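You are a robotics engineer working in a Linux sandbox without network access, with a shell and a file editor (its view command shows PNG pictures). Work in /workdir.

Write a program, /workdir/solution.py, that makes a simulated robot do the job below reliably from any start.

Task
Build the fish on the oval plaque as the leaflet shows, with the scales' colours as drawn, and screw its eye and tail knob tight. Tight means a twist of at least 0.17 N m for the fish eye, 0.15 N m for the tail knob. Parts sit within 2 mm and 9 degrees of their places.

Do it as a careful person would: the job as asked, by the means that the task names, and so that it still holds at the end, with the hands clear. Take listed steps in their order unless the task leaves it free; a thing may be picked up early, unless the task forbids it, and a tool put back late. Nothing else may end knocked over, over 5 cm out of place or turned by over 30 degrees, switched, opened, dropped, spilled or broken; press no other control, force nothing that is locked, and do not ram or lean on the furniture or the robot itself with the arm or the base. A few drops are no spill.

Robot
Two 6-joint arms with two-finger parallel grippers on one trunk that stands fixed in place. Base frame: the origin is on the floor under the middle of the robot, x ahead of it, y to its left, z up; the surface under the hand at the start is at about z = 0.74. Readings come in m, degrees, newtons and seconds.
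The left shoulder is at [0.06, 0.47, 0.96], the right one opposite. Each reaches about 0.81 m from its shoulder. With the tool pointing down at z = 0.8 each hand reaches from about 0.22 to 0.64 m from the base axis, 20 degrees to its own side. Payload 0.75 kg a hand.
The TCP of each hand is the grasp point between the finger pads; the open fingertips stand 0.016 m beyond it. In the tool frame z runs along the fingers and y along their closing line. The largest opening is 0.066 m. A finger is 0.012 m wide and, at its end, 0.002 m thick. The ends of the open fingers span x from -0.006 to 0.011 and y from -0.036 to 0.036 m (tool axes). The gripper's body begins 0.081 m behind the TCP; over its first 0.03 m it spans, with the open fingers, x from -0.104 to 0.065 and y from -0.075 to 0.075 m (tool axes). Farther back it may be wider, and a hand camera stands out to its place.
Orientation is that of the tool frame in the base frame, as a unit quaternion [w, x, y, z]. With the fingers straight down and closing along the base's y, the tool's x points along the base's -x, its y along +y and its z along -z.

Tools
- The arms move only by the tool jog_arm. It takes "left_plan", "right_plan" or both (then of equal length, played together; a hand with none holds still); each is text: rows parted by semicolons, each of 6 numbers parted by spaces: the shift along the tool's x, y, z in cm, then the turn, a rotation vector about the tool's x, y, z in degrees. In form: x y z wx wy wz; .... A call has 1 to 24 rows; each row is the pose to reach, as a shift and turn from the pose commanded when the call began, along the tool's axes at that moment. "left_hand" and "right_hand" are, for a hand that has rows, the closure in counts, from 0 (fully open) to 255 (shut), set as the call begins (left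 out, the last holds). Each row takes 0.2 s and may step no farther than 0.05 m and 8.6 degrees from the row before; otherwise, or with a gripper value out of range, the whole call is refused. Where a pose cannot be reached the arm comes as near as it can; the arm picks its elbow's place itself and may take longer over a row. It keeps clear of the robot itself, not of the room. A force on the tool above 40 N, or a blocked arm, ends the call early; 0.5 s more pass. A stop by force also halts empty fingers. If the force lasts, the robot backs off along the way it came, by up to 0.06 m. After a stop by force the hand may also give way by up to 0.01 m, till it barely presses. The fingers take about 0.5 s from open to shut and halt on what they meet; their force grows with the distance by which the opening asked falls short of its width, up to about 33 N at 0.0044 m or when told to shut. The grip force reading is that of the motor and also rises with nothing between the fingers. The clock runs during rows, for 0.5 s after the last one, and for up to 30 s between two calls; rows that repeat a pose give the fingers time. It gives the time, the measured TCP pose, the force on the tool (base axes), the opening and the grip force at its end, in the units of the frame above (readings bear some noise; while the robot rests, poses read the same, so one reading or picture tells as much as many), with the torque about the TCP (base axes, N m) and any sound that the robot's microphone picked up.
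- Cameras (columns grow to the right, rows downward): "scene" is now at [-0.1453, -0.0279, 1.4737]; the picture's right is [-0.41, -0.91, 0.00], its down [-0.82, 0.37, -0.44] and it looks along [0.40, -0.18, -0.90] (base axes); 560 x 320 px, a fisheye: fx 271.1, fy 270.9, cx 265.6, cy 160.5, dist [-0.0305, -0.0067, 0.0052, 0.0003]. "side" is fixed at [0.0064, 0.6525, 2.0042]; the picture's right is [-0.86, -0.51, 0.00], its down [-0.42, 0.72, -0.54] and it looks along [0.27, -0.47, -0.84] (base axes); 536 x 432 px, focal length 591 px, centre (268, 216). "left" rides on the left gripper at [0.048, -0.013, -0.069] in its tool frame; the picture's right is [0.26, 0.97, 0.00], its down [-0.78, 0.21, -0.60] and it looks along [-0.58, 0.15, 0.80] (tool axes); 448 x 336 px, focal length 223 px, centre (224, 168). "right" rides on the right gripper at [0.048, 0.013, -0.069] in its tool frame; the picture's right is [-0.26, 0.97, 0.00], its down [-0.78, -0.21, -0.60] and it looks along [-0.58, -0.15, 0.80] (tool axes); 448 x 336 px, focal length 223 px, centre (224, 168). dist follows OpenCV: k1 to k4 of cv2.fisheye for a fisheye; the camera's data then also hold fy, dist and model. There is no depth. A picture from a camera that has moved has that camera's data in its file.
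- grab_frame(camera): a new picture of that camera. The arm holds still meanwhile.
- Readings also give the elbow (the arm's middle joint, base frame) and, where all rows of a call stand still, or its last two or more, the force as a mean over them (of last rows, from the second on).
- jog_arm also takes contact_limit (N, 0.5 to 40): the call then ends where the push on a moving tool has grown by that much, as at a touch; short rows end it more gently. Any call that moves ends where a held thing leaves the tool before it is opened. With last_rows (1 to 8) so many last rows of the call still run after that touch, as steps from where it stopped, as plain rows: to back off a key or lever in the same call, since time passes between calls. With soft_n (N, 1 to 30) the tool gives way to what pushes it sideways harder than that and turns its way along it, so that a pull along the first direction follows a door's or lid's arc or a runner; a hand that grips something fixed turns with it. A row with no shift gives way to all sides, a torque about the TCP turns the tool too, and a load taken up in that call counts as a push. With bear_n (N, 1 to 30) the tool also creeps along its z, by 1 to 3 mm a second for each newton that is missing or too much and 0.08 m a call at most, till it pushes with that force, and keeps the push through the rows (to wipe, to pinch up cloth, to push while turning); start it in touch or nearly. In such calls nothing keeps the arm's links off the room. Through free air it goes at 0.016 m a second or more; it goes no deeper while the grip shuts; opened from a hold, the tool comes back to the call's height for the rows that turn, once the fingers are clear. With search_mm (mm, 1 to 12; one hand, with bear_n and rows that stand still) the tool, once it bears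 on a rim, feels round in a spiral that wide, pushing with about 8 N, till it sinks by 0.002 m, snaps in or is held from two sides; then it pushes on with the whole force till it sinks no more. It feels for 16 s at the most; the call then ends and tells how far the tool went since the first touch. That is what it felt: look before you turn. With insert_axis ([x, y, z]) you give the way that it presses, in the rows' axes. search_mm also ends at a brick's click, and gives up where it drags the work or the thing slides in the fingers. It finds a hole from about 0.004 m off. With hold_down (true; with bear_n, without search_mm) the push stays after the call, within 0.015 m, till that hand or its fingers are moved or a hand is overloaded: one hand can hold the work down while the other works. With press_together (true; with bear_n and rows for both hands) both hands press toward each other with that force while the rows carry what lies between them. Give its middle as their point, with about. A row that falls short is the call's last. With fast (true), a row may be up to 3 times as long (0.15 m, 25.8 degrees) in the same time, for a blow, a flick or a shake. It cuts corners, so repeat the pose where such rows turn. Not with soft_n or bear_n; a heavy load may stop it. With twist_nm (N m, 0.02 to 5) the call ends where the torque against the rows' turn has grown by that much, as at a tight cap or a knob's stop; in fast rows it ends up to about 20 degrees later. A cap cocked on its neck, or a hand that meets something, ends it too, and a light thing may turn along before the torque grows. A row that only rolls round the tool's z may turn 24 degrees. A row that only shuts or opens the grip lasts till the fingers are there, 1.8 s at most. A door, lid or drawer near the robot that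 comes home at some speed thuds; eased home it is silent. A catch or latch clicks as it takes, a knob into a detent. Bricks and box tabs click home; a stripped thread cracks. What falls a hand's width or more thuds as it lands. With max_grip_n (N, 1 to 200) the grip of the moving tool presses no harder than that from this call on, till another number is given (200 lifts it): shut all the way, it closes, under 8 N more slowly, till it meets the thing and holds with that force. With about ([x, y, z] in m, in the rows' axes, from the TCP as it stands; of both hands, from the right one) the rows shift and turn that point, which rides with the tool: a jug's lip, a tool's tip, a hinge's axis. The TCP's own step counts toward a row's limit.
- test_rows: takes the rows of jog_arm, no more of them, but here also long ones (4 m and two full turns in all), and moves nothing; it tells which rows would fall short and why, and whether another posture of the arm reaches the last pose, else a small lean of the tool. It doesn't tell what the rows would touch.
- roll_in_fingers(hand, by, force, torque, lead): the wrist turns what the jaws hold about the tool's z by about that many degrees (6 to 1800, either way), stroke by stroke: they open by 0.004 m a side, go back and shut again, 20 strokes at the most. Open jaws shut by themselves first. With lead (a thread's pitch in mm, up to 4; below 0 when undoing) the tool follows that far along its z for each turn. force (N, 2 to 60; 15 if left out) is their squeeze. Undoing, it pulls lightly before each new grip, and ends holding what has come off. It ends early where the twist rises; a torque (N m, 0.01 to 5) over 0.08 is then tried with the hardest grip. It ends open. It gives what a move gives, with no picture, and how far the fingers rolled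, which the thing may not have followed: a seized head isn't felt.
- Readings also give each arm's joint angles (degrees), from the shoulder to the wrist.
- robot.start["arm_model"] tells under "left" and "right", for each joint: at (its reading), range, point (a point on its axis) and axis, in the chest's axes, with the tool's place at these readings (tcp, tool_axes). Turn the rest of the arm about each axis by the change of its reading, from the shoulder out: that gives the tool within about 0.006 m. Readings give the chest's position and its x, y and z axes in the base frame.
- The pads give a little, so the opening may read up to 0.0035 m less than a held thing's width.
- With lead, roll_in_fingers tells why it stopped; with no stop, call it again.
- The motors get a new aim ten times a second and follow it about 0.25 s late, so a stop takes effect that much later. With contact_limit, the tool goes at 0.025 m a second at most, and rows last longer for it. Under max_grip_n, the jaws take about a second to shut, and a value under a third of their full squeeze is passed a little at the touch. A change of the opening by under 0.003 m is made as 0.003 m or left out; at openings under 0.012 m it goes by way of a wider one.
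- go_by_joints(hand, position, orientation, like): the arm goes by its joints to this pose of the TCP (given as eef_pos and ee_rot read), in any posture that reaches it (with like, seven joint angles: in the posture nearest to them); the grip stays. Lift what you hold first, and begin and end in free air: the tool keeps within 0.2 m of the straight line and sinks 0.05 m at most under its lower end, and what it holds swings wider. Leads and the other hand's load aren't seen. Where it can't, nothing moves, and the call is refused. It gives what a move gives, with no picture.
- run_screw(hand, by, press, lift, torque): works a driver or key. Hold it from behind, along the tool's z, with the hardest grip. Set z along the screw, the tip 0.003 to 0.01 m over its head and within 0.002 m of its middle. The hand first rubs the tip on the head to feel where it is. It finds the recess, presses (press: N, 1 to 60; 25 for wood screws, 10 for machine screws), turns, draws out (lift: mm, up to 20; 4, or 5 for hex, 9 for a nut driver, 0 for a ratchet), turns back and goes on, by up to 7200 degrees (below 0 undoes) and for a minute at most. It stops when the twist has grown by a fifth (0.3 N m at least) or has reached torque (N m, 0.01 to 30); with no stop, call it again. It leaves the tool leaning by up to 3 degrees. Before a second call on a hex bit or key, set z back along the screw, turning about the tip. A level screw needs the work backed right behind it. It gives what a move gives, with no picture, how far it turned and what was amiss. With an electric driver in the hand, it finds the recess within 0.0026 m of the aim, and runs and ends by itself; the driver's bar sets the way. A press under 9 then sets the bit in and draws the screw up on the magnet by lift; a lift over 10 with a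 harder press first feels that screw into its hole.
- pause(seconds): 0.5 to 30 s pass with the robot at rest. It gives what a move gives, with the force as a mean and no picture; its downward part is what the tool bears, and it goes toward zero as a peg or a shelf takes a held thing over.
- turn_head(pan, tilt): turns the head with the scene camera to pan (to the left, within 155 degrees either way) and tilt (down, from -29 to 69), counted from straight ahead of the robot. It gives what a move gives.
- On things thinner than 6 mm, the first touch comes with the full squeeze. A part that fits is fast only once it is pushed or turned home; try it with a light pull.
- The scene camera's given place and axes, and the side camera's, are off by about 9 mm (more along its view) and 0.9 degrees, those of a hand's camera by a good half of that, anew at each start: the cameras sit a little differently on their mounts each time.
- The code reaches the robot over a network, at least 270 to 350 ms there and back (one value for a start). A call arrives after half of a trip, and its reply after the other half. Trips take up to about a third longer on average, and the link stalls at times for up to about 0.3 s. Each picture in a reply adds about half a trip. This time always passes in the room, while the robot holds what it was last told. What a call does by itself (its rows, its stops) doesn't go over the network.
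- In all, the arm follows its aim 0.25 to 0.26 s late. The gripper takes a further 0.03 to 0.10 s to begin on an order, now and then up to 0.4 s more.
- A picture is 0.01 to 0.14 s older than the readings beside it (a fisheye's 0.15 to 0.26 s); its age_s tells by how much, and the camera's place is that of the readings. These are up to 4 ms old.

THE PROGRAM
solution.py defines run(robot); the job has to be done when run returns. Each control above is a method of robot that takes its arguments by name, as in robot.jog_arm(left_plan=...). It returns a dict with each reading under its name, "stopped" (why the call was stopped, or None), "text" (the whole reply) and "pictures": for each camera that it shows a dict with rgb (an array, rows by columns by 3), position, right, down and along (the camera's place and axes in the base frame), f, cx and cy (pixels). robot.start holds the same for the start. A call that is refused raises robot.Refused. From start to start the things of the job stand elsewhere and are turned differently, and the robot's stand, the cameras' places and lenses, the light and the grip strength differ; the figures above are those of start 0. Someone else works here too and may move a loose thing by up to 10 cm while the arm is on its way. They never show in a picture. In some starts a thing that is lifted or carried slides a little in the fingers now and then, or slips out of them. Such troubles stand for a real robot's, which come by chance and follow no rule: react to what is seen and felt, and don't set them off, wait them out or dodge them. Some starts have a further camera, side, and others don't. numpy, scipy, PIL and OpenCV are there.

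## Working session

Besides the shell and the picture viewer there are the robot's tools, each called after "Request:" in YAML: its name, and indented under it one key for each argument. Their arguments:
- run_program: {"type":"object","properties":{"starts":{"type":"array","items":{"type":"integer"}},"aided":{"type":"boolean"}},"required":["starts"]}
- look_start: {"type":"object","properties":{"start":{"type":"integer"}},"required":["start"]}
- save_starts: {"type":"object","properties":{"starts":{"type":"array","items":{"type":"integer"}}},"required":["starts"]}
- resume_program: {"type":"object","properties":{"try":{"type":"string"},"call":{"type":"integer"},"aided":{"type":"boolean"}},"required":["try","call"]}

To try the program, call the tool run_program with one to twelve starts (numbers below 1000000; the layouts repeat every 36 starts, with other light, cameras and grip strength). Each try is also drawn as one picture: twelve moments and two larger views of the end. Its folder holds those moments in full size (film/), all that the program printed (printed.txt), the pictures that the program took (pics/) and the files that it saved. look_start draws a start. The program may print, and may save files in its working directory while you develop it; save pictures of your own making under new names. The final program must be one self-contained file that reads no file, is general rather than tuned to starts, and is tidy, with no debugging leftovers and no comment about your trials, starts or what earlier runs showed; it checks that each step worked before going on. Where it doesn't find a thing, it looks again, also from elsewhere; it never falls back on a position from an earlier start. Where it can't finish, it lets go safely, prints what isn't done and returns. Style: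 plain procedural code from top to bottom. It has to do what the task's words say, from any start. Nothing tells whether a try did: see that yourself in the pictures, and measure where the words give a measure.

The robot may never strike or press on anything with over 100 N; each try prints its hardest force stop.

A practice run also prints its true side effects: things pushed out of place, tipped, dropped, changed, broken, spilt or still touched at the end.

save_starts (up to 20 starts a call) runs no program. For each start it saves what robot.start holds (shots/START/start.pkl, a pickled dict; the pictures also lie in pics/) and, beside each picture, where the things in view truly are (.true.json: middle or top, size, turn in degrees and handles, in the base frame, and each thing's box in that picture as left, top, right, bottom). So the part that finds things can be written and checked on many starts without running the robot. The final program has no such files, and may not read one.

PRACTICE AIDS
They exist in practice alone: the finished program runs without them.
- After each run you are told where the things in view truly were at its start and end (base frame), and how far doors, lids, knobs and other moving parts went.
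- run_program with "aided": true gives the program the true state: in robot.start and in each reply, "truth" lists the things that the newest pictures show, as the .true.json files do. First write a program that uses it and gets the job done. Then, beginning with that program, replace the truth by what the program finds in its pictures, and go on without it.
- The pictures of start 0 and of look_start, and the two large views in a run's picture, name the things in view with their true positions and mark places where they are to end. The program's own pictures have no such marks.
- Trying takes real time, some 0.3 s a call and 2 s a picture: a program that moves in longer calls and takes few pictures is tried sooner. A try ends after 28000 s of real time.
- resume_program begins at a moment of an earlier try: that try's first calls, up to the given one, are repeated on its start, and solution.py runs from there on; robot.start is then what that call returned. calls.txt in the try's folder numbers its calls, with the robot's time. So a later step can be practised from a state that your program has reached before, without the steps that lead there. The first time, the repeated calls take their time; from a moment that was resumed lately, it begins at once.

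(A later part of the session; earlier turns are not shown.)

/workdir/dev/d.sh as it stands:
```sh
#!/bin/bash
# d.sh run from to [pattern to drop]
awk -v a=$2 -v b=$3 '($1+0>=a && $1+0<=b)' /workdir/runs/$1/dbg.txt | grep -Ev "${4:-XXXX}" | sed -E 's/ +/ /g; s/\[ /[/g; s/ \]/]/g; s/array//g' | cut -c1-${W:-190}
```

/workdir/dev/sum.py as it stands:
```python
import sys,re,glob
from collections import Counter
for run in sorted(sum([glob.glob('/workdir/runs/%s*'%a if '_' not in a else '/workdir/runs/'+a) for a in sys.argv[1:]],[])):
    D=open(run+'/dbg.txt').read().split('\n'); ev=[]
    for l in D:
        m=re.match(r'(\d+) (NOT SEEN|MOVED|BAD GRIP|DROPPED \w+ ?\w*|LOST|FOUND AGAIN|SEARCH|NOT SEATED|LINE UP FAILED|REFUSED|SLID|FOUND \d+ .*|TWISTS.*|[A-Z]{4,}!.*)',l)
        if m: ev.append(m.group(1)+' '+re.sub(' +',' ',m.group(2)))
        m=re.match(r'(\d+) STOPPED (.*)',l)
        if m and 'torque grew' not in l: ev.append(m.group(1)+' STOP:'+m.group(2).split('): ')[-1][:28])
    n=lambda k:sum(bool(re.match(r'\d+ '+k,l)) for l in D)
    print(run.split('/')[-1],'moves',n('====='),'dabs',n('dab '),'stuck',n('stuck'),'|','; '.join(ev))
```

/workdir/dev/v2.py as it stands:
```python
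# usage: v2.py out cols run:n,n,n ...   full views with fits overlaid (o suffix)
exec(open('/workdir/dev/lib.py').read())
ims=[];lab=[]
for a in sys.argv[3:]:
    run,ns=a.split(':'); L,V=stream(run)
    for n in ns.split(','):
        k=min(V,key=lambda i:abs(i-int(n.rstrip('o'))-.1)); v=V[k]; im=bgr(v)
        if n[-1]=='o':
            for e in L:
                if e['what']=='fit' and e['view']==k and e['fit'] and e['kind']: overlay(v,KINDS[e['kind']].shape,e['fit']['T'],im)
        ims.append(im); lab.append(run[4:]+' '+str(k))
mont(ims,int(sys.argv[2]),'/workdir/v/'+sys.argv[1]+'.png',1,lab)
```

```bash
cd /workdir; for s in 68 78 79; do echo "--- $s"; python3 dev/sum.py 030 | grep start$s | tr ';' '\n' | grep -vE 'SLID|TWISTS' | sed 's/array//' | cut -c1-110 | head -42; done
```

```text
--- 68
030_start68 moves 47 dabs 17 stuck 0 | 44 FOUND 19 []
 363 STOP:the held thing left the tool
 365 DROPPED teal scale
 375 INSPECT! [0.59 0.08] 0.87 ('scale', 0, ([0.59, 0.08, 0.74]))
 559 STOP:the held thing left the tool
 561 LINE UP FAILED
 561 DROPPED head
 571 INSPECT! [ 0.34 -0.43] 0.86 ('head', 6, ([ 0.34, -0.44, 0.74]))
 574 NOT SEEN
 583 INSPECT! [ 0.34 -0.43] 0.85 ('head', 6, ([ 0.34, -0.44, 0.74]))
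 586 NOT SEEN
 595 INSPECT! [ 0.34 -0.43] 0.86 ('head', 6, ([ 0.34, -0.44, 0.74]))
 598 NOT SEEN
 607 INSPECT! [ 0.34 -0.43] 0.85 ('head', 6, ([ 0.34, -0.44, 0.74]))
 610 NOT SEEN
 619 INSPECT! [ 0.34 -0.43] 0.86 ('head', 6, ([ 0.34, -0.44, 0.74]))
 623 NOT SEEN
 632 INSPECT! [ 0.34 -0.43] 0.86 ('head', 6, ([ 0.34, -0.44, 0.74]))
 635 NOT SEEN
 643 INSPECT! [ 0.34 -0.43] 0.86 ('head', 6, ([ 0.34, -0.44, 0.74]))
 646 NOT SEEN
 655 INSPECT! [ 0.34 -0.43] 0.86 ('head', 6, ([ 0.34, -0.44, 0.74]))
 658 NOT SEEN
 666 INSPECT! [ 0.34 -0.43] 0.85 ('head', 6, ([ 0.34, -0.44, 0.74]))
 669 NOT SEEN
 678 INSPECT! [ 0.34 -0.43] 0.86 ('head', 6, ([ 0.34, -0.44, 0.74]))
 681 NOT SEEN
 690 INSPECT! [ 0.34 -0.43] 0.86 ('head', 6, ([ 0.34, -0.44, 0.74]))
 693 NOT SEEN
 701 INSPECT! [ 0.34 -0.43] 0.85 ('head', 6, ([ 0.34, -0.44, 0.74]))
 704 NOT SEEN
 712 INSPECT! [ 0.34 -0.43] 0.86 ('head', 6, ([ 0.34, -0.44, 0.74]))
 716 NOT SEEN
 725 INSPECT! [ 0.34 -0.43] 0.86 ('head', 6, ([ 0.34, -0.44, 0.74]))
 728 NOT SEEN
 737 INSPECT! [ 0.34 -0.43] 0.86 ('head', 6, ([ 0.34, -0.44, 0.74]))
 740 NOT SEEN
 748 INSPECT! [ 0.34 -0.43] 0.86 ('head', 6, ([ 0.34, -0.44, 0.74]))
 751 NOT SEEN
 760 INSPECT! [ 0.34 -0.43] 0.86 ('head', 6, ([ 0.34, -0.44, 0.74]))
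 763 NOT SEEN
 772 INSPECT! [ 0.34 -0.43] 0.86 ('head', 6, ([ 0.34, -0.44, 0.74]))
--- 78
030_start78 moves 31 dabs 35 stuck 0 | 44 FOUND 19 []
 422 STOP:the held thing left the tool
 424 DROPPED teal scale
 434 INSPECT! [0.53 0.12] 0.84 ('scale', 2, ([0.53, 0.12, 0.74]))
 619 STOP:the force on the tool passed
 623 STOP:the force on the tool passed
 627 STOP:the force on the tool passed
 631 STOP:the force on the tool passed
 635 STOP:the force on the tool passed
 639 STOP:the force on the tool passed
 643 STOP:the force on the tool passed
 648 REST! [ 0.51 -0.44] tilt 0 fall 0
 663 INSPECT! [ 0.51 -0.45] 0.86 ('head', 0, ([ 0.51, -0.44, 0.74]))
 675 LINE UP FAILED
 690 STOP:the force on the tool passed
 694 STOP:the force on the tool passed
 698 STOP:the force on the tool passed
 702 STOP:the force on the tool passed
 706 STOP:the force on the tool passed
 710 STOP:the force on the tool passed
 714 STOP:the force on the tool passed
 719 REST! [ 0.51 -0.44] tilt 0 fall 0
 734 INSPECT! [ 0.51 -0.45] 0.86 ('head', 1, ([ 0.51, -0.44, 0.74]))
--- 79
030_start79 moves 37 dabs 21 stuck 0 | 44 FOUND 19 []
 76 STOP:the held thing left the tool
 78 DROPPED fin
 88 INSPECT! [ 0.59 -0.48] 0.63 ('fin', 123, ([ 0.58, -0.48, 0.76]))
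 101 STOP:the held thing left the tool
 103 DROPPED fin
 113 INSPECT! [ 0.6 -0.47] 0.78 ('fin', 163, ([ 0.59, -0.46, 0.76]))
 126 BAD GRIP
 137 INSPECT! [ 0.62 -0.47] 0.79 ('fin', 177, ([ 0.61, -0.47, 0.76]))
 149 REST! [ 0.61 -0.44] tilt 80 fall 0
 165 INSPECT! [ 0.58 -0.36] 0.78 ('fin', 164, ([ 0.57, -0.36, 0.76]))
 174 BAD GRIP
 185 INSPECT! [ 0.6 -0.38] 0.84 ('fin', 175, ([ 0.59, -0.38, 0.76]))
 185 SEARCH
 205 INSPECT! [ 0.21 -0.5 ] 0.00 0
 213 INSPECT! [ 0.2 -0.29] 0.00 0
 220 INSPECT! [ 0.21 -0.57] 0.00 0
 235 INSPECT! [ 0.2 -0.67] 0.00 0
 249 INSPECT! [ 0.2 -0.01] 0.00 0
 264 INSPECT! [0.2 0.18] 0.30 ('fin', 114, ([0.21, 0.17, 0.76]))
 276 INSPECT! [0.21 0.36] 0.00 0
 286 REST! [ 0.63 -0.38] tilt 35 fall 0
 301 INSPECT! [ 0.62 -0.37] 0.80 ('fin', 0, ([ 0.62, -0.37, 0.74]))
 573 BAD GRIP
 584 INSPECT! [0.52 0.16] 0.86 ('scale', 0, ([0.52, 0.17, 0.74]))
```

```bash
cd /workdir && W=150 dev/d.sh 030_start68 569 587 | head -24; echo; W=150 dev/d.sh 030_start78 604 628 'fit ' | head -24; W=150 dev/d.sh 030_start78 672 695 'fit '| head -20; W=150 dev/d.sh 030_start78 734 770 'fit ' | head -24; python3 dev/v2.py a 3 030_start68:571,574,586 030_start78:616,618,622
```

```text
571 fit <genexpr> 568 head 0.89 strain 1.1 x [-0.6 0.03 1.63 1.92 1.74 1.35]
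571 fit <genexpr> 568 head 0.74 strain 1.6 x [-0.72 -0.09 2.02 1.31 2.8 1.53]
571 fit fit_loose 568 head 0.88 strain 1.3 x [-0.64 0.05 1.57 2.05 1.98 1.33]
571 fit <genexpr> 571 head 0.89 strain 1.8 x [-0.5 1.58 1.91 2.66 1.57 1.39]
571 fit <genexpr> 571 head 0.79 strain 1.3 x [-0.35 1.46 1.81 2.09 1.08 1.29]
571 fit fit_loose 571 head 0.88 strain 1.8 x [-0.43 1.55 1.74 2.77 1.49 1.4]
571 fit <genexpr> 568 head 0.89 strain 0.4 x [-0.45 -1.34 -0.09 0.18 1.13 0.16]
571 fit <genexpr> 568 head 0.75 strain 0.9 x [-0.61 -1.43 0.31 -0.41 2.36 0.35]
571 fit fit_loose 568 head 0.88 strain 0.4 x [-0.45 -1.35 -0.09 0.19 1.07 0.17]
571 fit <genexpr> 571 head 0.88 strain 0.1 x [-0.21 0.17 0.04 0.68 0.57 0.21]
571 fit <genexpr> 571 head 0.78 strain 0.1 x [-0.31 0.08 0.26 0.37 0.6 0.21]
571 fit fit_loose 571 head 0.89 strain 0.2 x [-0.26 0.18 0.18 0.95 0.72 0.24]
571 INSPECT! [0.34 -0.43] 0.86 ('head', 6, ([0.34, -0.44, 0.74]))
571 fit <genexpr> 571 head 0.84 strain 103.7 x [0.83 1.25 2.24 1.73 3.72 -0.23]
571 fit <genexpr> 571 head 0.75 strain 78.6 x [0.84 1.34 3.24 1.88 3.05 -0.09]
571 fit fit_loose 571 head 0.88 strain 186.8 x [0.44 1.49 3.64 2.99 4.75 -0.07]
571 ===== head [0.34 -0.44] right -0.6 pitch 0 False t 1004.3
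574 fit <genexpr> 574 head 0.87 strain 179.5 x [0.91 1.33 3.47 2.89 4.64 -0.02]
574 fit <genexpr> 574 head 0.75 strain 90.2 x [1.3 1.22 3.85 2.38 3.12 -0.16]
574 fit fit_loose 574 head 0.88 strain 208.8 x [0.77 1.42 3.84 3.19 4.98 0.02]
574 NOT SEEN
580 fit track_plaque 580 plaque 0.61 strain 0.1 x [-0.01 -0.32 -0.08 -0.04 0.03 0.15]
580 fit track_work 580 scale 0.75 strain 1.5 x [-0. 0.13 -0.46 -0.13 -1.05 -0.88]
580 fit track_work 580 scale 0.91 strain 2.3 x [0.01 0.44 -0.75 0.22 -1.03 -0.24]

605 sighted [0.73 1.24 -0.6 -0.02 0.06 -0.1] tool off [1.58 -1.92 -16.86 0. 0.3 0.31]
607 sighted [0.75 1.05 -0.49 0.16 0.25 -0.16] tool off [0.09 -2.04 -0.64 0.32 -0.35 -0.28]
608 grip 0.0278 0.027800000000000002
614 aim [0.9 0.87 43.43 -0.15 -0.31 0.19] held [3.25 0.14 32.28]
616 aim [0.15 1.11 35.11 -0.08 0.06 -0.08] held [3.28 0.16 32.29]
617 dab [0. 0.] 0 [-0.79 0.61 31.36 0.17 0.2 0.28] [-3.0, -1.6, 14.7]
618 wiggled [-0.82 0.78 29.46 0.29 0.28 0.34] [0.6, 0.4, 12.5]
619 STOPPED jog_arm stopped in row 5 (right hand): the force on the tool passed its limit at 52 N (the readings are from after the stop); the commande
622 ON head [-1.5 2.58 31.87 0.81 0.03 0.77] [-1.1, -1.7, -3.2]
623 STOPPED jog_arm stopped in row 3 (right hand): the force on the tool passed its limit at 52 N (the readings are from after the stop); the commande
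625 dab [0. 0.] 0 [-3.4 5.06 32.03 1.47 0.82 0.41] [2.5, 0.6, 0.5]
626 ON head [-2.78 5.9 31.62 1.66 0.28 0.53] [2.5, 0.6, 0.5]
627 STOPPED jog_arm stopped in row 3 (right hand): the force on the tool passed its limit at 60 N (the readings are from after the stop); the commande
675 LINE UP FAILED
685 aim [1.98 -0.17 43.81 -0.35 -1.95 -0.11] held [3.42 0.23 34.32]
687 aim [-0.13 -0.22 36.09 0.3 1.2 0.51] held [3.81 0.55 33.87]
688 dab [0. 0.] 0 [0.52 -0.32 30.4 0.18 0.18 -0.01] [-5.7, -2.8, 12.6]
689 wiggled [1.06 -0.13 28.8 0.05 0.13 0.1] [-2.6, -1.9, 9.6]
690 STOPPED jog_arm stopped in row 5 (right hand): the force on the tool passed its limit at 43 N (the readings are from after the stop); the commande
693 ON head [-1.46 4.53 30.97 -0.18 0.38 0.6] [2.2, 0.2, -0.4]
694 STOPPED jog_arm stopped in row 3 (right hand): the force on the tool passed its limit at 57 N (the readings are from after the stop); the commande
734 INSPECT! [0.51 -0.45] 0.86 ('head', 1, ([0.51, -0.44, 0.74]))
734 ===== head [0.51 -0.44] right -0.4 pitch 0 False t 1367.2
737 sighted [0.46 0.24 -0.92 -0.03 0.17 0.09] tool off [-0.62 0.83 -39.55 -0.42 -0.51 -0.17]
739 sighted [0.45 0.55 -0.05 -0.2 -0.43 -0.02] tool off [1.13 -0.83 -13.73 0.32 1.07 -0.13]
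741 sighted [0.16 0.89 -0.32 -0.11 -0.2 0.06] tool off [-0.26 -0.08 -0.06 -0.15 -0.44 0.2]
742 grip 0.0278 0.027800000000000002
748 aim [-0.24 0.32 44.25 -0.46 -0.15 0.72] held [3.34 0.07 30.91]
750 aim [-0.33 -0.26 34.1 -0.34 -0.17 0.23] held [3.31 0.13 30.92]
751 dab [0. 0.] 0 [-1.22 0.55 29.66 0.35 -0.03 -0.11] [1.3, 0.3, 0.6]
752 wiggled [0.46 -2.74 23.52 -0.25 -0.32 0.29] [-1.7, -0.8, -4.0]
754 ON head [0.31 0.01 7.43 -0.54 -0.59 0.12] [-0.9, -0.3, 1.0]
755 dab [0. 0.] 0 [-0.31 -0.95 1.31 -0.12 0.12 -0.26] [-1.5, -0.3, 10.0]
756 ON head [0.45 -0.42 0.79 -1.66 -1.92 -0.68] [-1.5, -0.3, 10.0]
760 RESULT head [-0.13 0.65 0.25] tilt 0.8 yaw -0.7 None
760 ===== tail knob [0.2 -0.57] right 8.1 pitch 24 [0.31 -0.48] t 1426.3
763 sighted [-2.37 -1.41 0.04 0.01 -0. -0.] tool off [-2.49 0.58 -41.72 0.05 -0.11 0.25]
765 sighted [-2.45 -1.3 -0.06 0. -0. -0.] tool off [-2.13 -0.32 -16.7 0.11 -0.47 0.07]
767 sighted [-2.5 -1.38 -0.08 0.01 0. 0.] tool off [-2.22 0.84 -1.2 0.14 -0.47 0.04]
769 sighted [-2.46 -1.38 -0.05 0.01 -0. -0.] tool off [-1.39 1.1 0.08 -0.01 -0.2 0.06]
770 grip 0.0209 0.02
```

View /workdir/v/a.png

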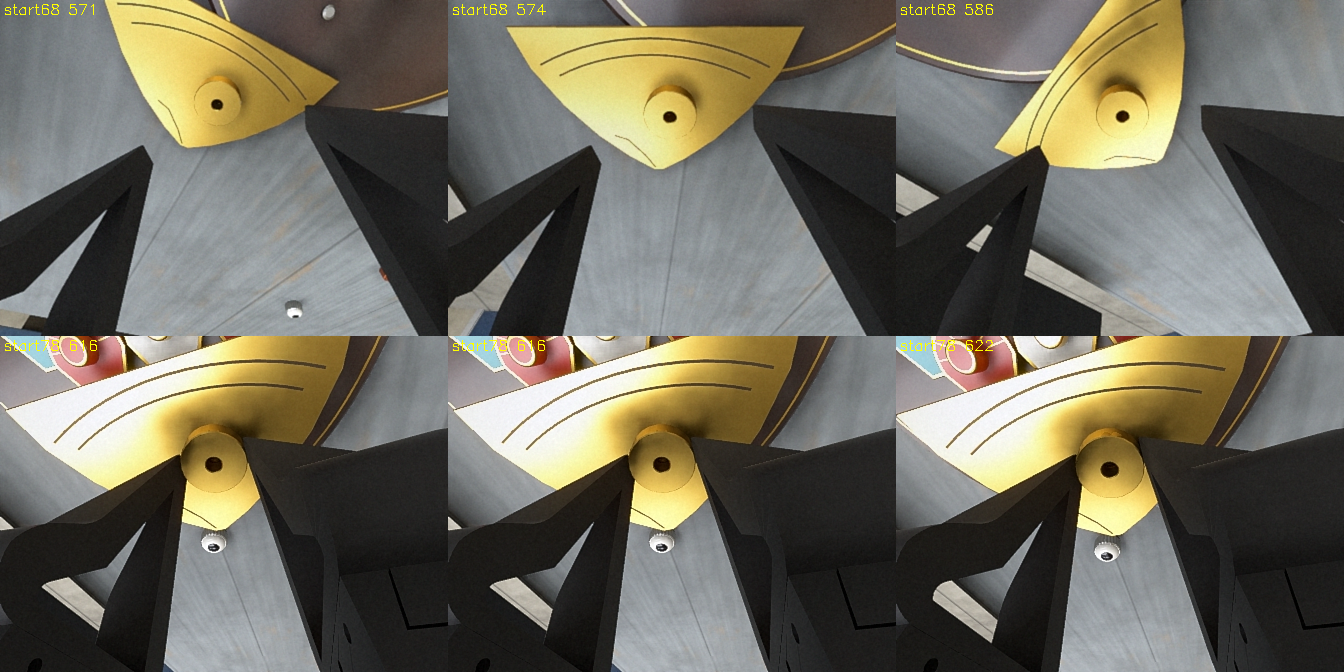

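```bash
cd /workdir && wc -l src/*.py && cat src/65_search.py
```

```text
    95 src/10_geo.py
    56 src/15_kin.py
   180 src/20_shapes.py
   149 src/30_fit.py
    63 src/35_fingers.py
   102 src/40_filter.py
   302 src/45_detect.py
   202 src/50_move.py
   227 src/55_survey.py
   183 src/60_plan.py
   158 src/65_search.py
   313 src/70_handle.py
   105 src/80_task.py
  2135 total
# ---------------------------------------------------------------- looking for what is lost

SEARCH_PLACES = [np.array([x, y, TABLE_Z]) for x in (0.25, 0.42, 0.6) for y in np.arange(-0.8, 0.41, 0.2)]


def viewpoint(job, arm, point, distance, turn):
    """An easy tool pose from which a point shows, about that far round from the shoulder's side, and its cost."""
    extras = np.array([0, 0.015, 0.03, 0.06])
    tools = np.array([[[aimed_at(arm, point, axes, distance + extra) for extra in extras] for axes in row] for row in GRASP_AXES])
    cost = effort(job, arm.hand, tools) + np.abs(wrap(HEADINGS - bearing(arm, point) - turn))[:, None, None] / 20 + 60 * extras
    cost += np.where(apply_each(tools, HAND_POINTS)[..., 2].min(-1) < TABLE_Z + 0.06, np.inf, 0)
    return tools[np.unravel_index(cost.argmin(), cost.shape)], cost.min()


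def look_at(job, arm, point, distance, turn):
    """A picture of a point; None if the arm finds no place to take it from."""
    tool, cost = viewpoint(job, arm, point, distance, turn)
    if cost > LAST_RESORT:
        return None
    make_room(job, arm, tool)
    travel(job, arm, tool, None if arm.load else OPEN)
    return look(job, arm)


def handiest_arm(job, point):
    return min(job.arms.values(), key=lambda arm: norm(point - SHOULDER[arm.hand]) + 0.15 * norm(point - arm.command[:3, 3]))


def regain_plaque(job):
    """Looks at the plaque from above, and finds it anew if it has been moved; False if it doesn't show."""
    last = job.plaque.T
    for side in (0, 70, -70):
        view = look_at(job, job.arms["right"], last[:3, 3], 0.3, side)
        for T in plaque_guesses(view, camera_pose(job.known, view), last) if view else []:
            job.plaque.T = at_height(flat(T), last[2, 3])
            loosen(job.known, job.plaque, 0.005, 3, tilt=0.1)
            if track_work(job, view) and match(view, RIM, expect(job.known, view, job.plaque).T, view.free) > 0.12:
                return True
    job.plaque.T = last
    return False


def missing_kinds(job):
    """The kinds of which the steps that are left need more than are known."""
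    return [kind for kind in LOOSE_KINDS if len(of_kind(job.parts, kind)) < len(of_kind(job.steps, kind))]


def intact(job, view):
    """The pixels of the fitted parts, except round patches whose detail isn't theirs, as where a part has fallen."""
    plaque, seen = inv(camera_pose(job.known, view)) @ job.plaque.T, unshaded(view).rgb
    labels, model, usable = np.zeros(view.free.shape, int), seen.copy(), view.free & (view.rgb.min(2) < 245)
    for i, part in enumerate(job.fitted):
        faces = paint(view, part.kind.shape, plaque @ part.seat).astype(int)
        labels = np.maximum(labels, (faces > 0) * (faces + 10 * i + 200 * (faces > 4)))
    for label in np.unique(labels * usable)[1:]:
        model[(labels == label) & usable] = np.median(seen[(labels == label) & usable], axis=0)
    mm = view.f * MM / norm(plaque[:3, 3])
    seen, model = (blur(image, 1.5 * mm) - blur(image, 4.5 * mm) for image in (seen, blur(model, 0.7)))
    shared, due, shown = (blur((a * b).sum(2) * usable, 5 * mm) + 4 for a, b in ((seen, model), (model, model), (seen, seen)))
    return (labels > 0) & ~grow(opened(shared < 0.6 * np.sqrt(due * shown), round(6 * mm)), round(14 * mm))


def unexplained(job, view):
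    """The view without the pixels that known parts take up."""
    camera = inv(camera_pose(job.known, view))
    masks = [intact(job, view)] + [paint(view, part.kind.shape, camera @ part.T) > 0 for part in job.parts]
    return altered(view, free=view.free & ~grow(union(masks, view.free), 2))


def check_parts(job, view):
    """Measures the plaque and the loose parts that a view shows well, and forgets those that are gone."""
    camera = inv(camera_pose(job.known, view))
    if share_shown(view, PLAQUE, camera @ job.plaque.T) > 0.3:
        jostle(job.known, job.plaque, 1 * MM, 0.4)
        track_work(job, view)
    for part in sorted(job.parts, key=lambda part: norm((camera @ part.T)[:3, 3])):
        if norm((camera @ part.T)[:3, 3]) < 0.32 and share_shown(view, part.kind, camera @ part.T) == 1:
            jostle(job.known, part, 2 * MM, 4)
            if not track_part(job, view, part, least=0.35):
                dbg('GONE!', name_of(part), part.T[:2, 3])
                job.parts = without(job.parts, part)


def seated(job):
    return [altered(step, T=job.plaque.T @ step.seat) for step in job.fitted]


def odd_spots(job, view):
    """The places on the table, the plaque or the fish where a view shows something that isn't accounted for."""
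    camera = camera_pose(job.known, view)
    cells = sort_cells(unexplained(job, view), camera, job.arms[view.hand].wood)
    odd = opened(closed(cells.part, 1) & cells.shown, 2)
    odd |= cells.outlined & ~grow(odd | footprint_map([job.plaque]), 8)
    odd &= grow(hull(np.argwhere(job.table)), 8) & (clearance(job, GRID) > 0.015)
    spots = [GRID[tuple(blob.T)].mean(0, float) for blob in blobs(odd, 170e-6, 0.015) if cells.busy[tuple(blob.T)].sum() > 25]
    lifts = 0.02 * footprint_map([job.plaque]) + 0.008 * footprint_map(seated(job))
    return [spot + (camera[:3, 3] - spot) * under(lifts, spot) / (camera[2, 3] - spot[2]) - [0, 0, 0.01]
            for spot in spots if clearance(job, spot) > 0.022]


def identify(pictures, cameras, spot, kinds, wood):
    """The part of one of these kinds that explains best what all the views show at a spot, and its score."""
    best = Record(merit=0, score=0)
    for kind, first in product(kinds, range(len(cameras))):
        views = [singled_out(picture, kind, spot[2]) for picture in pictures]
        for T in ways_to_lie(views[first], cameras[first], kind, spot):
            spread = variances(0.003, 3, 0.003, 3) + along_ray(T, cameras[first], 0.02 + 1.5 * (spot[2] - TABLE_Z))
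            fits = [fit_loose(view, kind, inv(camera) @ T, spread) for view, camera in zip(views, cameras)]
            colours = [fit and stands_out(view, kind, fit.T) and colour_of(view, kind, fit.T, wood)
                       for view, fit in zip(views, fits)]
            if all(colours) and (kind is SCALE or set(colours) & set(LEAST_SCORES[kind.name])):
                score = np.mean([fit.score * trust(view, kind, fit.T) for view, fit in zip(views, fits)])
                score -= 0.2 if set(colours) == {"white"} and kind is not EYE else 0
                merit = (score - 0.002 * sum(fit.strain for fit in fits)) * kind.area ** 0.08
                if merit > best.merit:
                    best = Record(merit=merit, score=score, kind=kind, T=cameras[first - 1] @ fits[first - 1].T)
    return best


def inspect(job, spot, kinds):
    """Looks at a spot from two sides, and enters the part that lies there in whatever way."""
    arm, views = handiest_arm(job, spot), []
    for side in (60, -60):
        view = look_at(job, arm, spot, 0.16, side)
        if view:
            check_parts(job, view)
            views.append(unexplained(job, view))
    best = identify(views, [camera_pose(job.known, view) for view in views], spot, kinds, arm.wood)
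    dbg('INSPECT!', spot[:2], '%.2f' % best.score, best.score and (best.kind.name, int(tilt_of(best.T)), best.T[:3, 3]))
    if best.score > 0.45:
        fallen = tilt_of(best.T) > (25 if best.kind in NUTS else 12) or under(footprint_map([job.plaque]), best.T[:3, 3])
        part = new_thing(job, best.kind, "white", best.T, fallen)
        note_colour(job, views[-1], part, inv(camera_pose(job.known, views[-1])) @ best.T)
        loosen(job.known, part, 0.005, 5, *((0.004, 5) if fallen else ()))
        job.parts.append(part)
        track_part(job, views[-1], part)


def look_over(job, place, side, kind):
    """Looks for a part of this kind round a place, and brings what is known there up to date; True if it finds one."""
    count = len(of_kind(job.parts, kind))
    view = look_at(job, handiest_arm(job, place), place, 0.27, side)
    if view:
        check_parts(job, view)
        for spot in sorted(odd_spots(job, view), key=lambda spot: norm(spot - place) + 5 * spot[2])[:4]:
            kinds = [k for k in LOOSE_KINDS if k in missing_kinds(job) or k is kind and len(of_kind(job.parts, k)) <= count]
            if kinds and norm(spot - place) < 0.22 and not under(footprint_map(job.parts), spot):
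                inspect(job, spot, kinds)
    return len(of_kind(job.parts, kind)) > count


def search_table(job, kind, failures):
    """Looks for a part of this kind all over the table, from another side after each failure."""
    likeliest = job.lost.get(kind.name, job.plaque.T[:3, 3] + [0, 0.4 if kind is SCALE else -0.4, 0])
    places = sorted(SEARCH_PLACES, key=lambda place: norm(place - likeliest))
    return any(look_over(job, place, (0, 90, -90)[failures % 3], kind) for place in places)
```

```bash
cd /workdir && cat src/70_handle.py
```

```text
# ---------------------------------------------------------------- picking a part up and setting it down

FIRM_GRIP = np.array([1 * MM, 0.4 * MM, 1 * MM, 1 * DEG, 1.2 * DEG, 3 * DEG])
SLID_GRIP = np.array([4 * MM, 0.6 * MM, 4 * MM, 1.5 * DEG, 10 * DEG, 10 * DEG])


def sight(job, arm, part, doubt):
    """Measures a loose part from close by; False if it doesn't show within about that doubt."""
    view = look(job, arm)
    part.T = raised(part.T, max(0, TABLE_Z - lowest(part.kind, part.T))) if part.fallen else flat(part.T)
    loosen(job.known, part, doubt, 8, 2 * MM, 0.7 * doubt / MM if part.fallen else 0.3)
    return track_part(job, view, part, least=0.4 if doubt > 0.005 else 0.3)


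def holds(job, arm):
    return arm.load is not None and abs(opening(job, arm) - arm.width) < 2.4 * MM + 0.1 * arm.width


def measure_load(job, arm, view):
    """Finds how the part sits in the fingers, as far as the picture tells."""
    kind = arm.load.kind
    carry = carried_to(shift(*-PAD) @ arm.gripped)
    firm, slid = [fit_shape(view, kind.shape, inv(arm.mount) @ arm.gripped, carry * sigmas ** 2 @ carry.T, levels)
                  for sigmas, levels in ((FIRM_GRIP, [(2, 1.2), (1, 1)]), (SLID_GRIP, [(4, 1.2), (2, 1.2), (1, 1)]))]
    if firm and slid and slid.score > max(firm.score + 0.08, 0.4):
        arm.gripped, firm = arm.mount @ slid.T, slid
        dbg('SLID', slid.x * U)
    if firm and firm.score > 0.25:
        arm.held = arm.mount @ firm.T
        note_colour(job, view, arm.load, firm.T)


def close_in(job, plan):
    """Brings the open fingers round a part; False if it isn't where the plan has it."""
    arm, part, planned = plan.arm, plan.part, plan.part.T
    if not travel(job, arm, backed(part.T @ plan.grasp, 0.04), OPEN):
        return False
    for count, (doubt, distance) in enumerate([(0.008, 0.016), (0.003, 0)] + [(0.002, 0)] * 5):
        if not sight(job, arm, part, doubt):
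            dbg('NOT SEEN')
            return False
        if part.kind in NUTS:
            part.T = part.T @ pose(rot_z(yaw_of(inv(part.T) @ planned)))
        moved, off = gap(planned, part.T), gap(part.T @ plan.grasp, tool_pose(job, arm))
        dbg('sighted', moved * U, 'tool off', off * U)
        if (np.abs(off[:3]) < np.array([1.6, 2.5, 1.2]) * MM * max(1 + part.fallen / 2, count / 3)).all():
            return True
        tool = backed(part.T @ plan.grasp, distance)
        if norm(moved[:3]) > 0.02 or norm(moved[3:]) > 18 * DEG or not in_reach(job, arm, tool):
            dbg('MOVED')
            return False
        if not steer(job, arm, tool, plan.gape):
            return False
    return False


def pick(job, plan):
    """Grips and lifts a part; False if that fails."""
    arm, part = plan.arm, plan.part
    if not close_in(job, plan):
        steer(job, arm, backed(tool_pose(job, arm), 0.02))
        return False
    miss = inv(tool_pose(job, arm)) @ part.T @ plan.grasp
    arm.load, arm.width = part, plan.width
    arm.gripped = arm.held = shift(0, -apply(miss, PAD)[1], 0) @ miss @ inv(plan.hold)
    set_fingers(job, arm, 0)
    if part.fallen:
        rise(job, arm, tool_pose(job, arm)[2, 3] + 0.015)
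    dbg('grip', opening(job, arm), plan.width)
    if not holds(job, arm):
        dbg('BAD GRIP')
        release(job, arm)
    return rise(job, arm) and holds(job, arm)


def release(job, arm):
    """Opens the fingers a little and draws them off the part."""
    part, arm.load = arm.load, None
    part.T = tool_pose(job, arm) @ arm.held
    set_fingers(job, arm, max(opening(job, arm), arm.width) + 0.012)
    T = tool_pose(job, arm)
    follow(job, arm, [backed(T, distance) for distance in (0.004, 0.012, 0.024)])
    follow(job, arm, [backed(T, 0.04)] * 2, OPEN)


def set_down(job, arm, spot):
    """Sets the part that is held on the table in this pose; True if it is seen to stand there."""
    part = arm.load
    if not (travel(job, arm, raised(spot, 0.025) @ inv(arm.held)) and holds(job, arm)):
        return False
    measure_load(job, arm, look(job, arm))
    steer(job, arm, raised(spot, -1.5 * MM) @ inv(arm.held), stride=0.004)
    dbg('set down', gap(spot, tool_pose(job, arm) @ arm.held) * U, job.reading[arm.hand + '_wrist_force'])
    release(job, arm)
    part.fallen = False
    return sight(job, arm, part, 0.006)


# ---------------------------------------------------------------- fitting a part to the plaque

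GUESSES = np.mgrid[-16:17, -16:17].T * 0.25 * MM
PEG_HEIGHT = (PEG_TOP - PLAQUE_TOP) * MM


def offset(job, arm, step):
    """How far the held part is from its seat, in the seat's axes."""
    return gap(job.plaque.T @ step.seat, tool_pose(job, arm) @ arm.held)


def over_seat(job, arm, step, height, aside=(0, 0), turn=0):
    return job.plaque.T @ step.seat @ pose(rot_z(turn), [*aside, height]) @ inv(arm.held)


def take_aim(job, arm):
    """Measures the load and the plaque; False if the load is gone or the plaque isn't where it was."""
    if not holds(job, arm):
        return False
    view = look(job, arm)
    measure_load(job, arm, view)
    jostle(job.known, job.plaque, 0.4 * MM, 0.15)
    return track_work(job, view)


def hover(job, arm, step, top, aside=(0, 0)):
    """Comes down in two measured steps till the held part is just over the height top."""
    for height in (0.013, 0.004):
        steer(job, arm, over_seat(job, arm, step, top + height, aside), stride=0.004)
        take_aim(job, arm)
        dbg('aim', offset(job, arm, step) * U, 'held', arm.held[:3, 3] * 1e3)


def line_up(job, arm, step):
    """Brings the held part over its peg or stud; False if it is gone or the plaque can't be found."""
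    for _ in range(3):
        if travel(job, arm, over_seat(job, arm, step, step.entry + 0.025)) and take_aim(job, arm):
            return True
        dbg('LINE UP FAILED')
        if not (holds(job, arm) and regain_plaque(job)):
            break
    return False


def dab(job, arm, step, top, depth, aside=(0, 0), turn=0):
    """Lowers the held part from over the height top to depth under it; tells how far under top it got."""
    heights = [] if offset(job, arm, step)[2] > top + 0.002 else [top + 0.004, top + 0.008, top + 0.005]
    heights += [top + 0.003, *np.linspace(top + 0.001, top - depth, 4)]
    follow(job, arm, [over_seat(job, arm, step, height, aside, turn) for height in heights])
    dbg('dab', np.array(aside) * 1e3, turn, offset(job, arm, step) * U, job.reading['right_wrist_force'])
    return top - offset(job, arm, step)[2]


def wiggle(job, arm):
    """Rocks the tool to all sides, keeping its push."""
    sides = np.r_[polar(2.2 * MM, np.array([0, 0, 180, 180, 90, 90, 270, 270, 45, 45, 225, 225, 135, 135, 315, 315])), [[0, 0]]]
    jog(job, arm, [shift(x, y, 0) @ arm.command for x, y in sides])


def find_peg(job, arm, step):
    """Dabs the part where its hole most likely is over the peg or stud, till it sinks on."""
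    chances = (1 + (norm(GUESSES) / (1.7 * MM)) ** 2) ** -3
    for _ in range(10):
        aside = GUESSES.reshape(-1, 2)[blur(chances, 3).argmax()]
        hover(job, arm, step, step.entry, aside)
        if not (holds(job, arm) and alike(arm.load, step) and (step.kind not in NUTS or runs_true(arm))):
            dbg('UNFIT!', arm.held[:3, 3] * 1e3, tilt_of(arm.held))
            break
        needed = 0.001 if step.kind in NUTS else 0.0033
        if dab(job, arm, step, step.entry, 0.005, aside) < needed:
            chances *= 1 - 0.9 * np.exp(-(norm(GUESSES - offset(job, arm, step)[:2]) / (1.2 * MM)) ** 3)
            wiggle(job, arm)
            dbg('wiggled', offset(job, arm, step) * U, job.reading['right_wrist_force'])
        sunk = step.entry - offset(job, arm, step)[2] > 0.9 * needed
        if sunk and holds(job, arm) and (step.kind not in NUTS or catch_thread(job, arm, step)):
            return True
        dbg('stuck')
        chances *= 1 - 0.6 * np.exp(-(norm(GUESSES - aside) / (1.2 * MM)) ** 3)
    return False


def push_home(job, arm, step):
    """Lowers a part that has found its peg or stud, turning it a little if it doesn't go all the way."""
    top = PEG_HEIGHT if step.entry > PEG_HEIGHT + MM else 0
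    steer(job, arm, over_seat(job, arm, step, top + 0.004 if top else -0.001), stride=0.004)
    for turn in (0, 0, 2.5, -2.5, 5, -5, None):
        take_aim(job, arm)
        dbg('ON', name_of(step), offset(job, arm, step) * U, job.reading['right_wrist_force'])
        if offset(job, arm, step)[2] < 0.0022 or turn is None or not holds(job, arm):
            return holds(job, arm) and offset(job, arm, step)[2] < 0.0035
        if top:
            dab(job, arm, step, top, top + 0.0005, turn=turn)
        else:
            steer(job, arm, over_seat(job, arm, step, -0.0015, turn=turn))


def pose_on_seat(job, view, kind, seat, play):
    """The pose, in its seat's frame, of a part that should be on that seat; None if it doesn't show."""
    hidden = grow(paint(view, kind.shape, expect(job.known, view, job.plaque, seat).T), 8)
    jostle(job.known, job.plaque, 1 * MM, 0.4)
    track_work(job, altered(view, free=view.free & ~hidden))
    expected = expect(job.known, view, job.plaque, seat, play)
    fit = fit_shape(view, kind.shape, expected.T, expected.spread, levels_for(view, kind, expected.T))
    return nudge(fit.x) if fit and fit.score > (0.3 if kind in NUTS else 0.45) else None


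def is_seated(job, arm, step):
    """Checks a part that has been let go, from other sides too if the first picture leaves doubt."""
    for side in (None, 70, -70):
        view = look_at(job, arm, apply(job.plaque.T @ step.seat, [0, 0, 0.015]), 0.15, side) if side else look(job, arm)
        T = view and pose_on_seat(job, view, step.kind, step.seat, variances(2 * MM, 5, 2.5 * MM, 3))
        if T is not None:
            top = apply(T, [0, 0, step.kind.height]) - [0, 0, step.kind.height]
            dbg('RESULT', name_of(step), top * 1e3, 'tilt %.1f yaw %.1f' % (tilt_of(T), yaw_of(T)), truth_of(job, step, job.plaque.T @ step.seat))
            if norm(top[:2]) < 3 * MM and top[2] < 2.8 * MM and tilt_of(T) < 7 and abs(yaw_of(T)) < 8:
                step.seat = step.seat @ pose(rot_z(yaw_of(T)))
                return True
    dbg('NOT SEATED')
    return False


# ---------------------------------------------------------------- screwing the tail knob and the eye on

STROKE = 140
SNUG, TIGHT, WRIST_FRICTION = 0.15, 0.17, 0.08


def roll(job, arm, angle, per_row=23, **options):
    """Turns the last joint to this angle; False if the robot stopped."""
    turn = angle - inverse(arm.hand, arm.command)[5]
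    count = min(int(abs(turn) / per_row) + 1, 24)
    return play(job, arm, np.outer(np.arange(1, count + 1) / count, [0, 0, 0, 0, 0, turn * DEG]), **options)


def runs_true(arm):
    """Whether a nut sits deep enough in the fingers, and nearly enough on the wrist's axis, to be turned."""
    return norm(arm.held[:2, 3]) < 3 * MM and arm.held[2, 3] < TIP_Z + 6 * MM and tilt_of(arm.held) > 173


def face_stud(job, arm, step):
    """Turns a nut's seat so that the wrist arrives there at the beginning of a stroke."""
    angle = inverse(arm.hand, reading_for(job.known, arm.hand, over_seat(job, arm, step, 0)))[5]
    step.seat = step.seat @ pose(rot_z(angle + STROKE))


def catch_thread(job, arm, step):
    """Gives a nut that bears on its stud one stroke; turns it back if it hasn't gone down the stud."""
    if offset(job, arm, step)[2] < step.entry - 0.0038:
        steer(job, arm, over_seat(job, arm, step, step.entry - 0.0085))
    roll(job, arm, STROKE, 12, twist_nm=SNUG)
    take_aim(job, arm)
    dbg('CATCH', offset(job, arm, step) * U, job.reading['right_wrist_force'])
    if holds(job, arm) and offset(job, arm, step)[2] < step.entry - 0.003 and norm(offset(job, arm, step)[:2]) < 0.003:
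        return True
    roll(job, arm, -STROKE)
    return False


def grip_anew(job, arm, step, pad_x):
    """Lets go of the nut, turns the wrist back and grips it this far along the pads; tells the nut's height."""
    nut, arm.load = arm.load, None
    set_fingers(job, arm, arm.width + 0.016)
    if norm(offset(job, arm, step)[:2]) > 0.004:
        travel(job, arm, over_seat(job, arm, step, 0.02))
    roll(job, arm, -STROKE)
    T = pose_on_seat(job, look(job, arm), nut.kind, step.seat @ shift(0, 0, 0.002), variances(0.4 * MM, 1, 3 * MM, 1))
    arm.load, arm.held = nut, inv(grasp_poses(nut.kind)[0, PITCHES == 0][0] @ shift(-pad_x, 0, -0.8 * MM))
    face_stud(job, arm, step)
    height = min(offset(job, arm, step)[2], 0.004) if T is None else T[2, 3] + 0.002
    aim = np.clip(height - 0.4 * MM, 0, 0.006)
    for _ in range(4):
        off = offset(job, arm, step)
        if norm(off[:2]) < 1.3 * MM and abs(off[2] - aim) < 1 * MM and norm(off[3:5]) < 1.5 * DEG:
            break
        steer(job, arm, over_seat(job, arm, step, aim))
    set_fingers(job, arm, 0)
    dbg('HEIGHT %.1f' % (height * 1e3), T is not None, offset(job, arm, step) * U, opening(job, arm))
    return height


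def tighten(job, arm):
    """Turns on in small steps, far enough for the fingers to meet two flats; tells the greatest twist taken."""
    twists = [0]
    while len(twists) < 28 and max(twists) < 1.3 * TIGHT and holds(job, arm):
        roll(job, arm, inverse(arm.hand, arm.command)[5] + 1.9, 1)
        twists.append(job.reading[arm.hand + "_ft_torque"][2] - WRIST_FRICTION)
        if max(twists) > 1.1 * TIGHT and twists[-1] < max(twists):
            break
    dbg('TWISTS', np.array(twists))
    return max(twists)


def screw(job, arm, step):
    """Runs a nut whose thread has caught down its stud, stroke by stroke, and tightens it.

    Tells the greatest twist that it has taken at the bottom; None if the nut is gone.
    """
    snug, twists, misses = False, [], 0
    for _ in range(24):
        height = grip_anew(job, arm, step, 3 * MM if snug else 1 * MM)
        misses = 0 if holds(job, arm) else misses + 1
        if misses == 3:
            return None
        if misses:
            continue
        if snug and height < 0.0025:
            twists.append(tighten(job, arm))
            if twists[-1] > 1.1 * TIGHT or sum(twist > SNUG / 2 for twist in twists) == 5:
                break
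            snug = twists[-1] > SNUG / 2
        else:
            snug = not snug and not roll(job, arm, STROKE, 12, twist_nm=SNUG)
    return max(twists, default=0)
```

```bash
cd /workdir && cat src/80_task.py
```

```text
# ---------------------------------------------------------------- the job

def leaflet_steps():
    """Each part's seat on the plaque, and how far above it the part meets its peg or stud."""
    rows = [(FIN, "brass", x, y, PLAQUE_TOP, turn, PEG_TOP) for x, y, turn in FIN_PEGS]
    rows += [(TAIL, "brass", *TAIL_STUD[:2], PLAQUE_TOP, 0, TAIL_STUD[2])]
    rows += [(SCALE, colour, x - SOCKET_X, y, PLAQUE_TOP, 0, PEG_TOP) for x, y, colour in SCALE_PEGS]
    rows += [(HEAD, "brass", *HEAD_STUD[:2], PLAQUE_TOP, 0, HEAD_STUD[2]),
             (KNOB, "red", *TAIL_STUD[:2], PLAQUE_TOP + TAIL.height / MM, 0, TAIL_STUD[2]),
             (EYE, "white", *HEAD_STUD[:2], PLAQUE_TOP + HEAD.height / MM, 0, HEAD_STUD[2])]
    return [Record(kind=kind, colour=colour, seat=pose(rot_z(turn), np.array([x, y, z]) * MM), entry=(top - z) * MM)
            for kind, colour, x, y, z, turn, top in rows]


def fit_part(job, arm, step):
    """Fits the held part; False if it isn't on its seat afterwards."""
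    if step.kind in NUTS:
        face_stud(job, arm, step)
    if not (line_up(job, arm, step) and find_peg(job, arm, step)):
        return False
    if step.kind in NUTS:
        step.twist = screw(job, arm, step)
        release(job, arm)
        return step.twist is not None
    if not push_home(job, arm, step):
        return False
    release(job, arm)
    return is_seated(job, arm, step)


def put_by(job, arm, part):
    """Frees the hand of a part that is fallen or whose move has failed, and looks where and how that lies."""
    for _ in range(3):
        if holds(job, arm) and rise(job, arm) and holds(job, arm):
            measure_load(job, arm, look(job, arm))
            spot = resting_pose(job, arm)
            dbg('REST!', spot[:2, 3], 'tilt %.0f fall %.0f' % (tilt_of(spot), 1e3 * (lowest(part.kind, spot) - TABLE_Z)))
            make_room(job, arm, spot)
            set_down(job, arm, spot)
    if arm.load is not None:
        dbg('DROPPED', name_of(part))
        release(job, arm)
    job.parts = without(job.parts, part)
    place = job.lost[part.kind.name] = flat(part.T)[:3, 3]
    for side in (0, 100, -100):
        if look_over(job, place, side, part.kind):
            break


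def next_plan(job, step, failures):
    """What to move next: what has fallen on the plaque, else the step's part, else a fallen one; None if nothing."""
    fallen = [part for part in job.parts if part.fallen and failures % 6 < 5]
    for parts in ([part for part in fallen if lies_within(part, job.plaque)],
                  [part for part in job.parts if alike(part, step) and not part.fallen],
                  of_kind(fallen, step.kind), fallen):
        plans = [plan_righting(job, part, failures) if part.fallen else plan_move(job, part, step.seat, failures)
                 for part in parts]
        if any(np.isfinite(plan.cost) for plan in plans):
            return min(plans, key=lambda plan: plan.cost)
    return None


def do_step(job, step):
    """Brings a part to its seat, by way of the table where one grasp can't do it."""
    failures = searches = 0
    for _ in range(24):
        snapshot(job, 'job_%d.pkl' % _N[0])
        plan = next_plan(job, step, failures)
        if plan is None:
            dbg('SEARCH', name_of(step))
            searches += not search_table(job, step.kind, searches)
            if searches == 3:
                break
        else:
            arm, part = plan.arm, plan.part
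            dbg('=====', name_of(part), part.T[:2, 3], arm.hand, '%.1f' % plan.cost, 'pitch %.0f' % (180 - tilt_of(plan.grasp)), plan.relay is not None and plan.relay[:2, 3], 't', job.reading['time'])
            make_room(job, arm, part.T, job.plaque.T @ step.seat if plan.relay is None else plan.relay)
            if pick(job, plan) and not part.fallen:
                if plan.relay is None and fit_part(job, arm, step):
                    job.parts = without(job.parts, part)
                    return True
                if plan.relay is not None and set_down(job, arm, plan.relay):
                    continue
            put_by(job, arm, part)
        failures += 1
    return False


def run(robot):
    job = new_job(robot)
    if survey(job):
        dbg('FOUND', len(job.parts), [name_of(s) for s in job.steps if sum(alike(p, s) for p in job.parts) != sum(alike(p, s) for p in job.steps)])
        while job.steps and do_step(job, job.steps[0]):
            job.fitted.append(job.steps.pop(0))
    for arm in job.arms.values():
        park(job, arm)
    nuts = [step for step in job.fitted if step.kind in NUTS]
    undone = [f"fit the {name_of(step)}" for step in job.steps]
    undone += [f"tighten the {name_of(nut)}" for nut in nuts if nut.twist < TIGHT]
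    if undone:
        print("Not done:", ", ".join(undone))
    else:
        print("The fish is built:", ", ".join(f"{name_of(nut)} at {nut.twist:.2f} N m" for nut in nuts))
```

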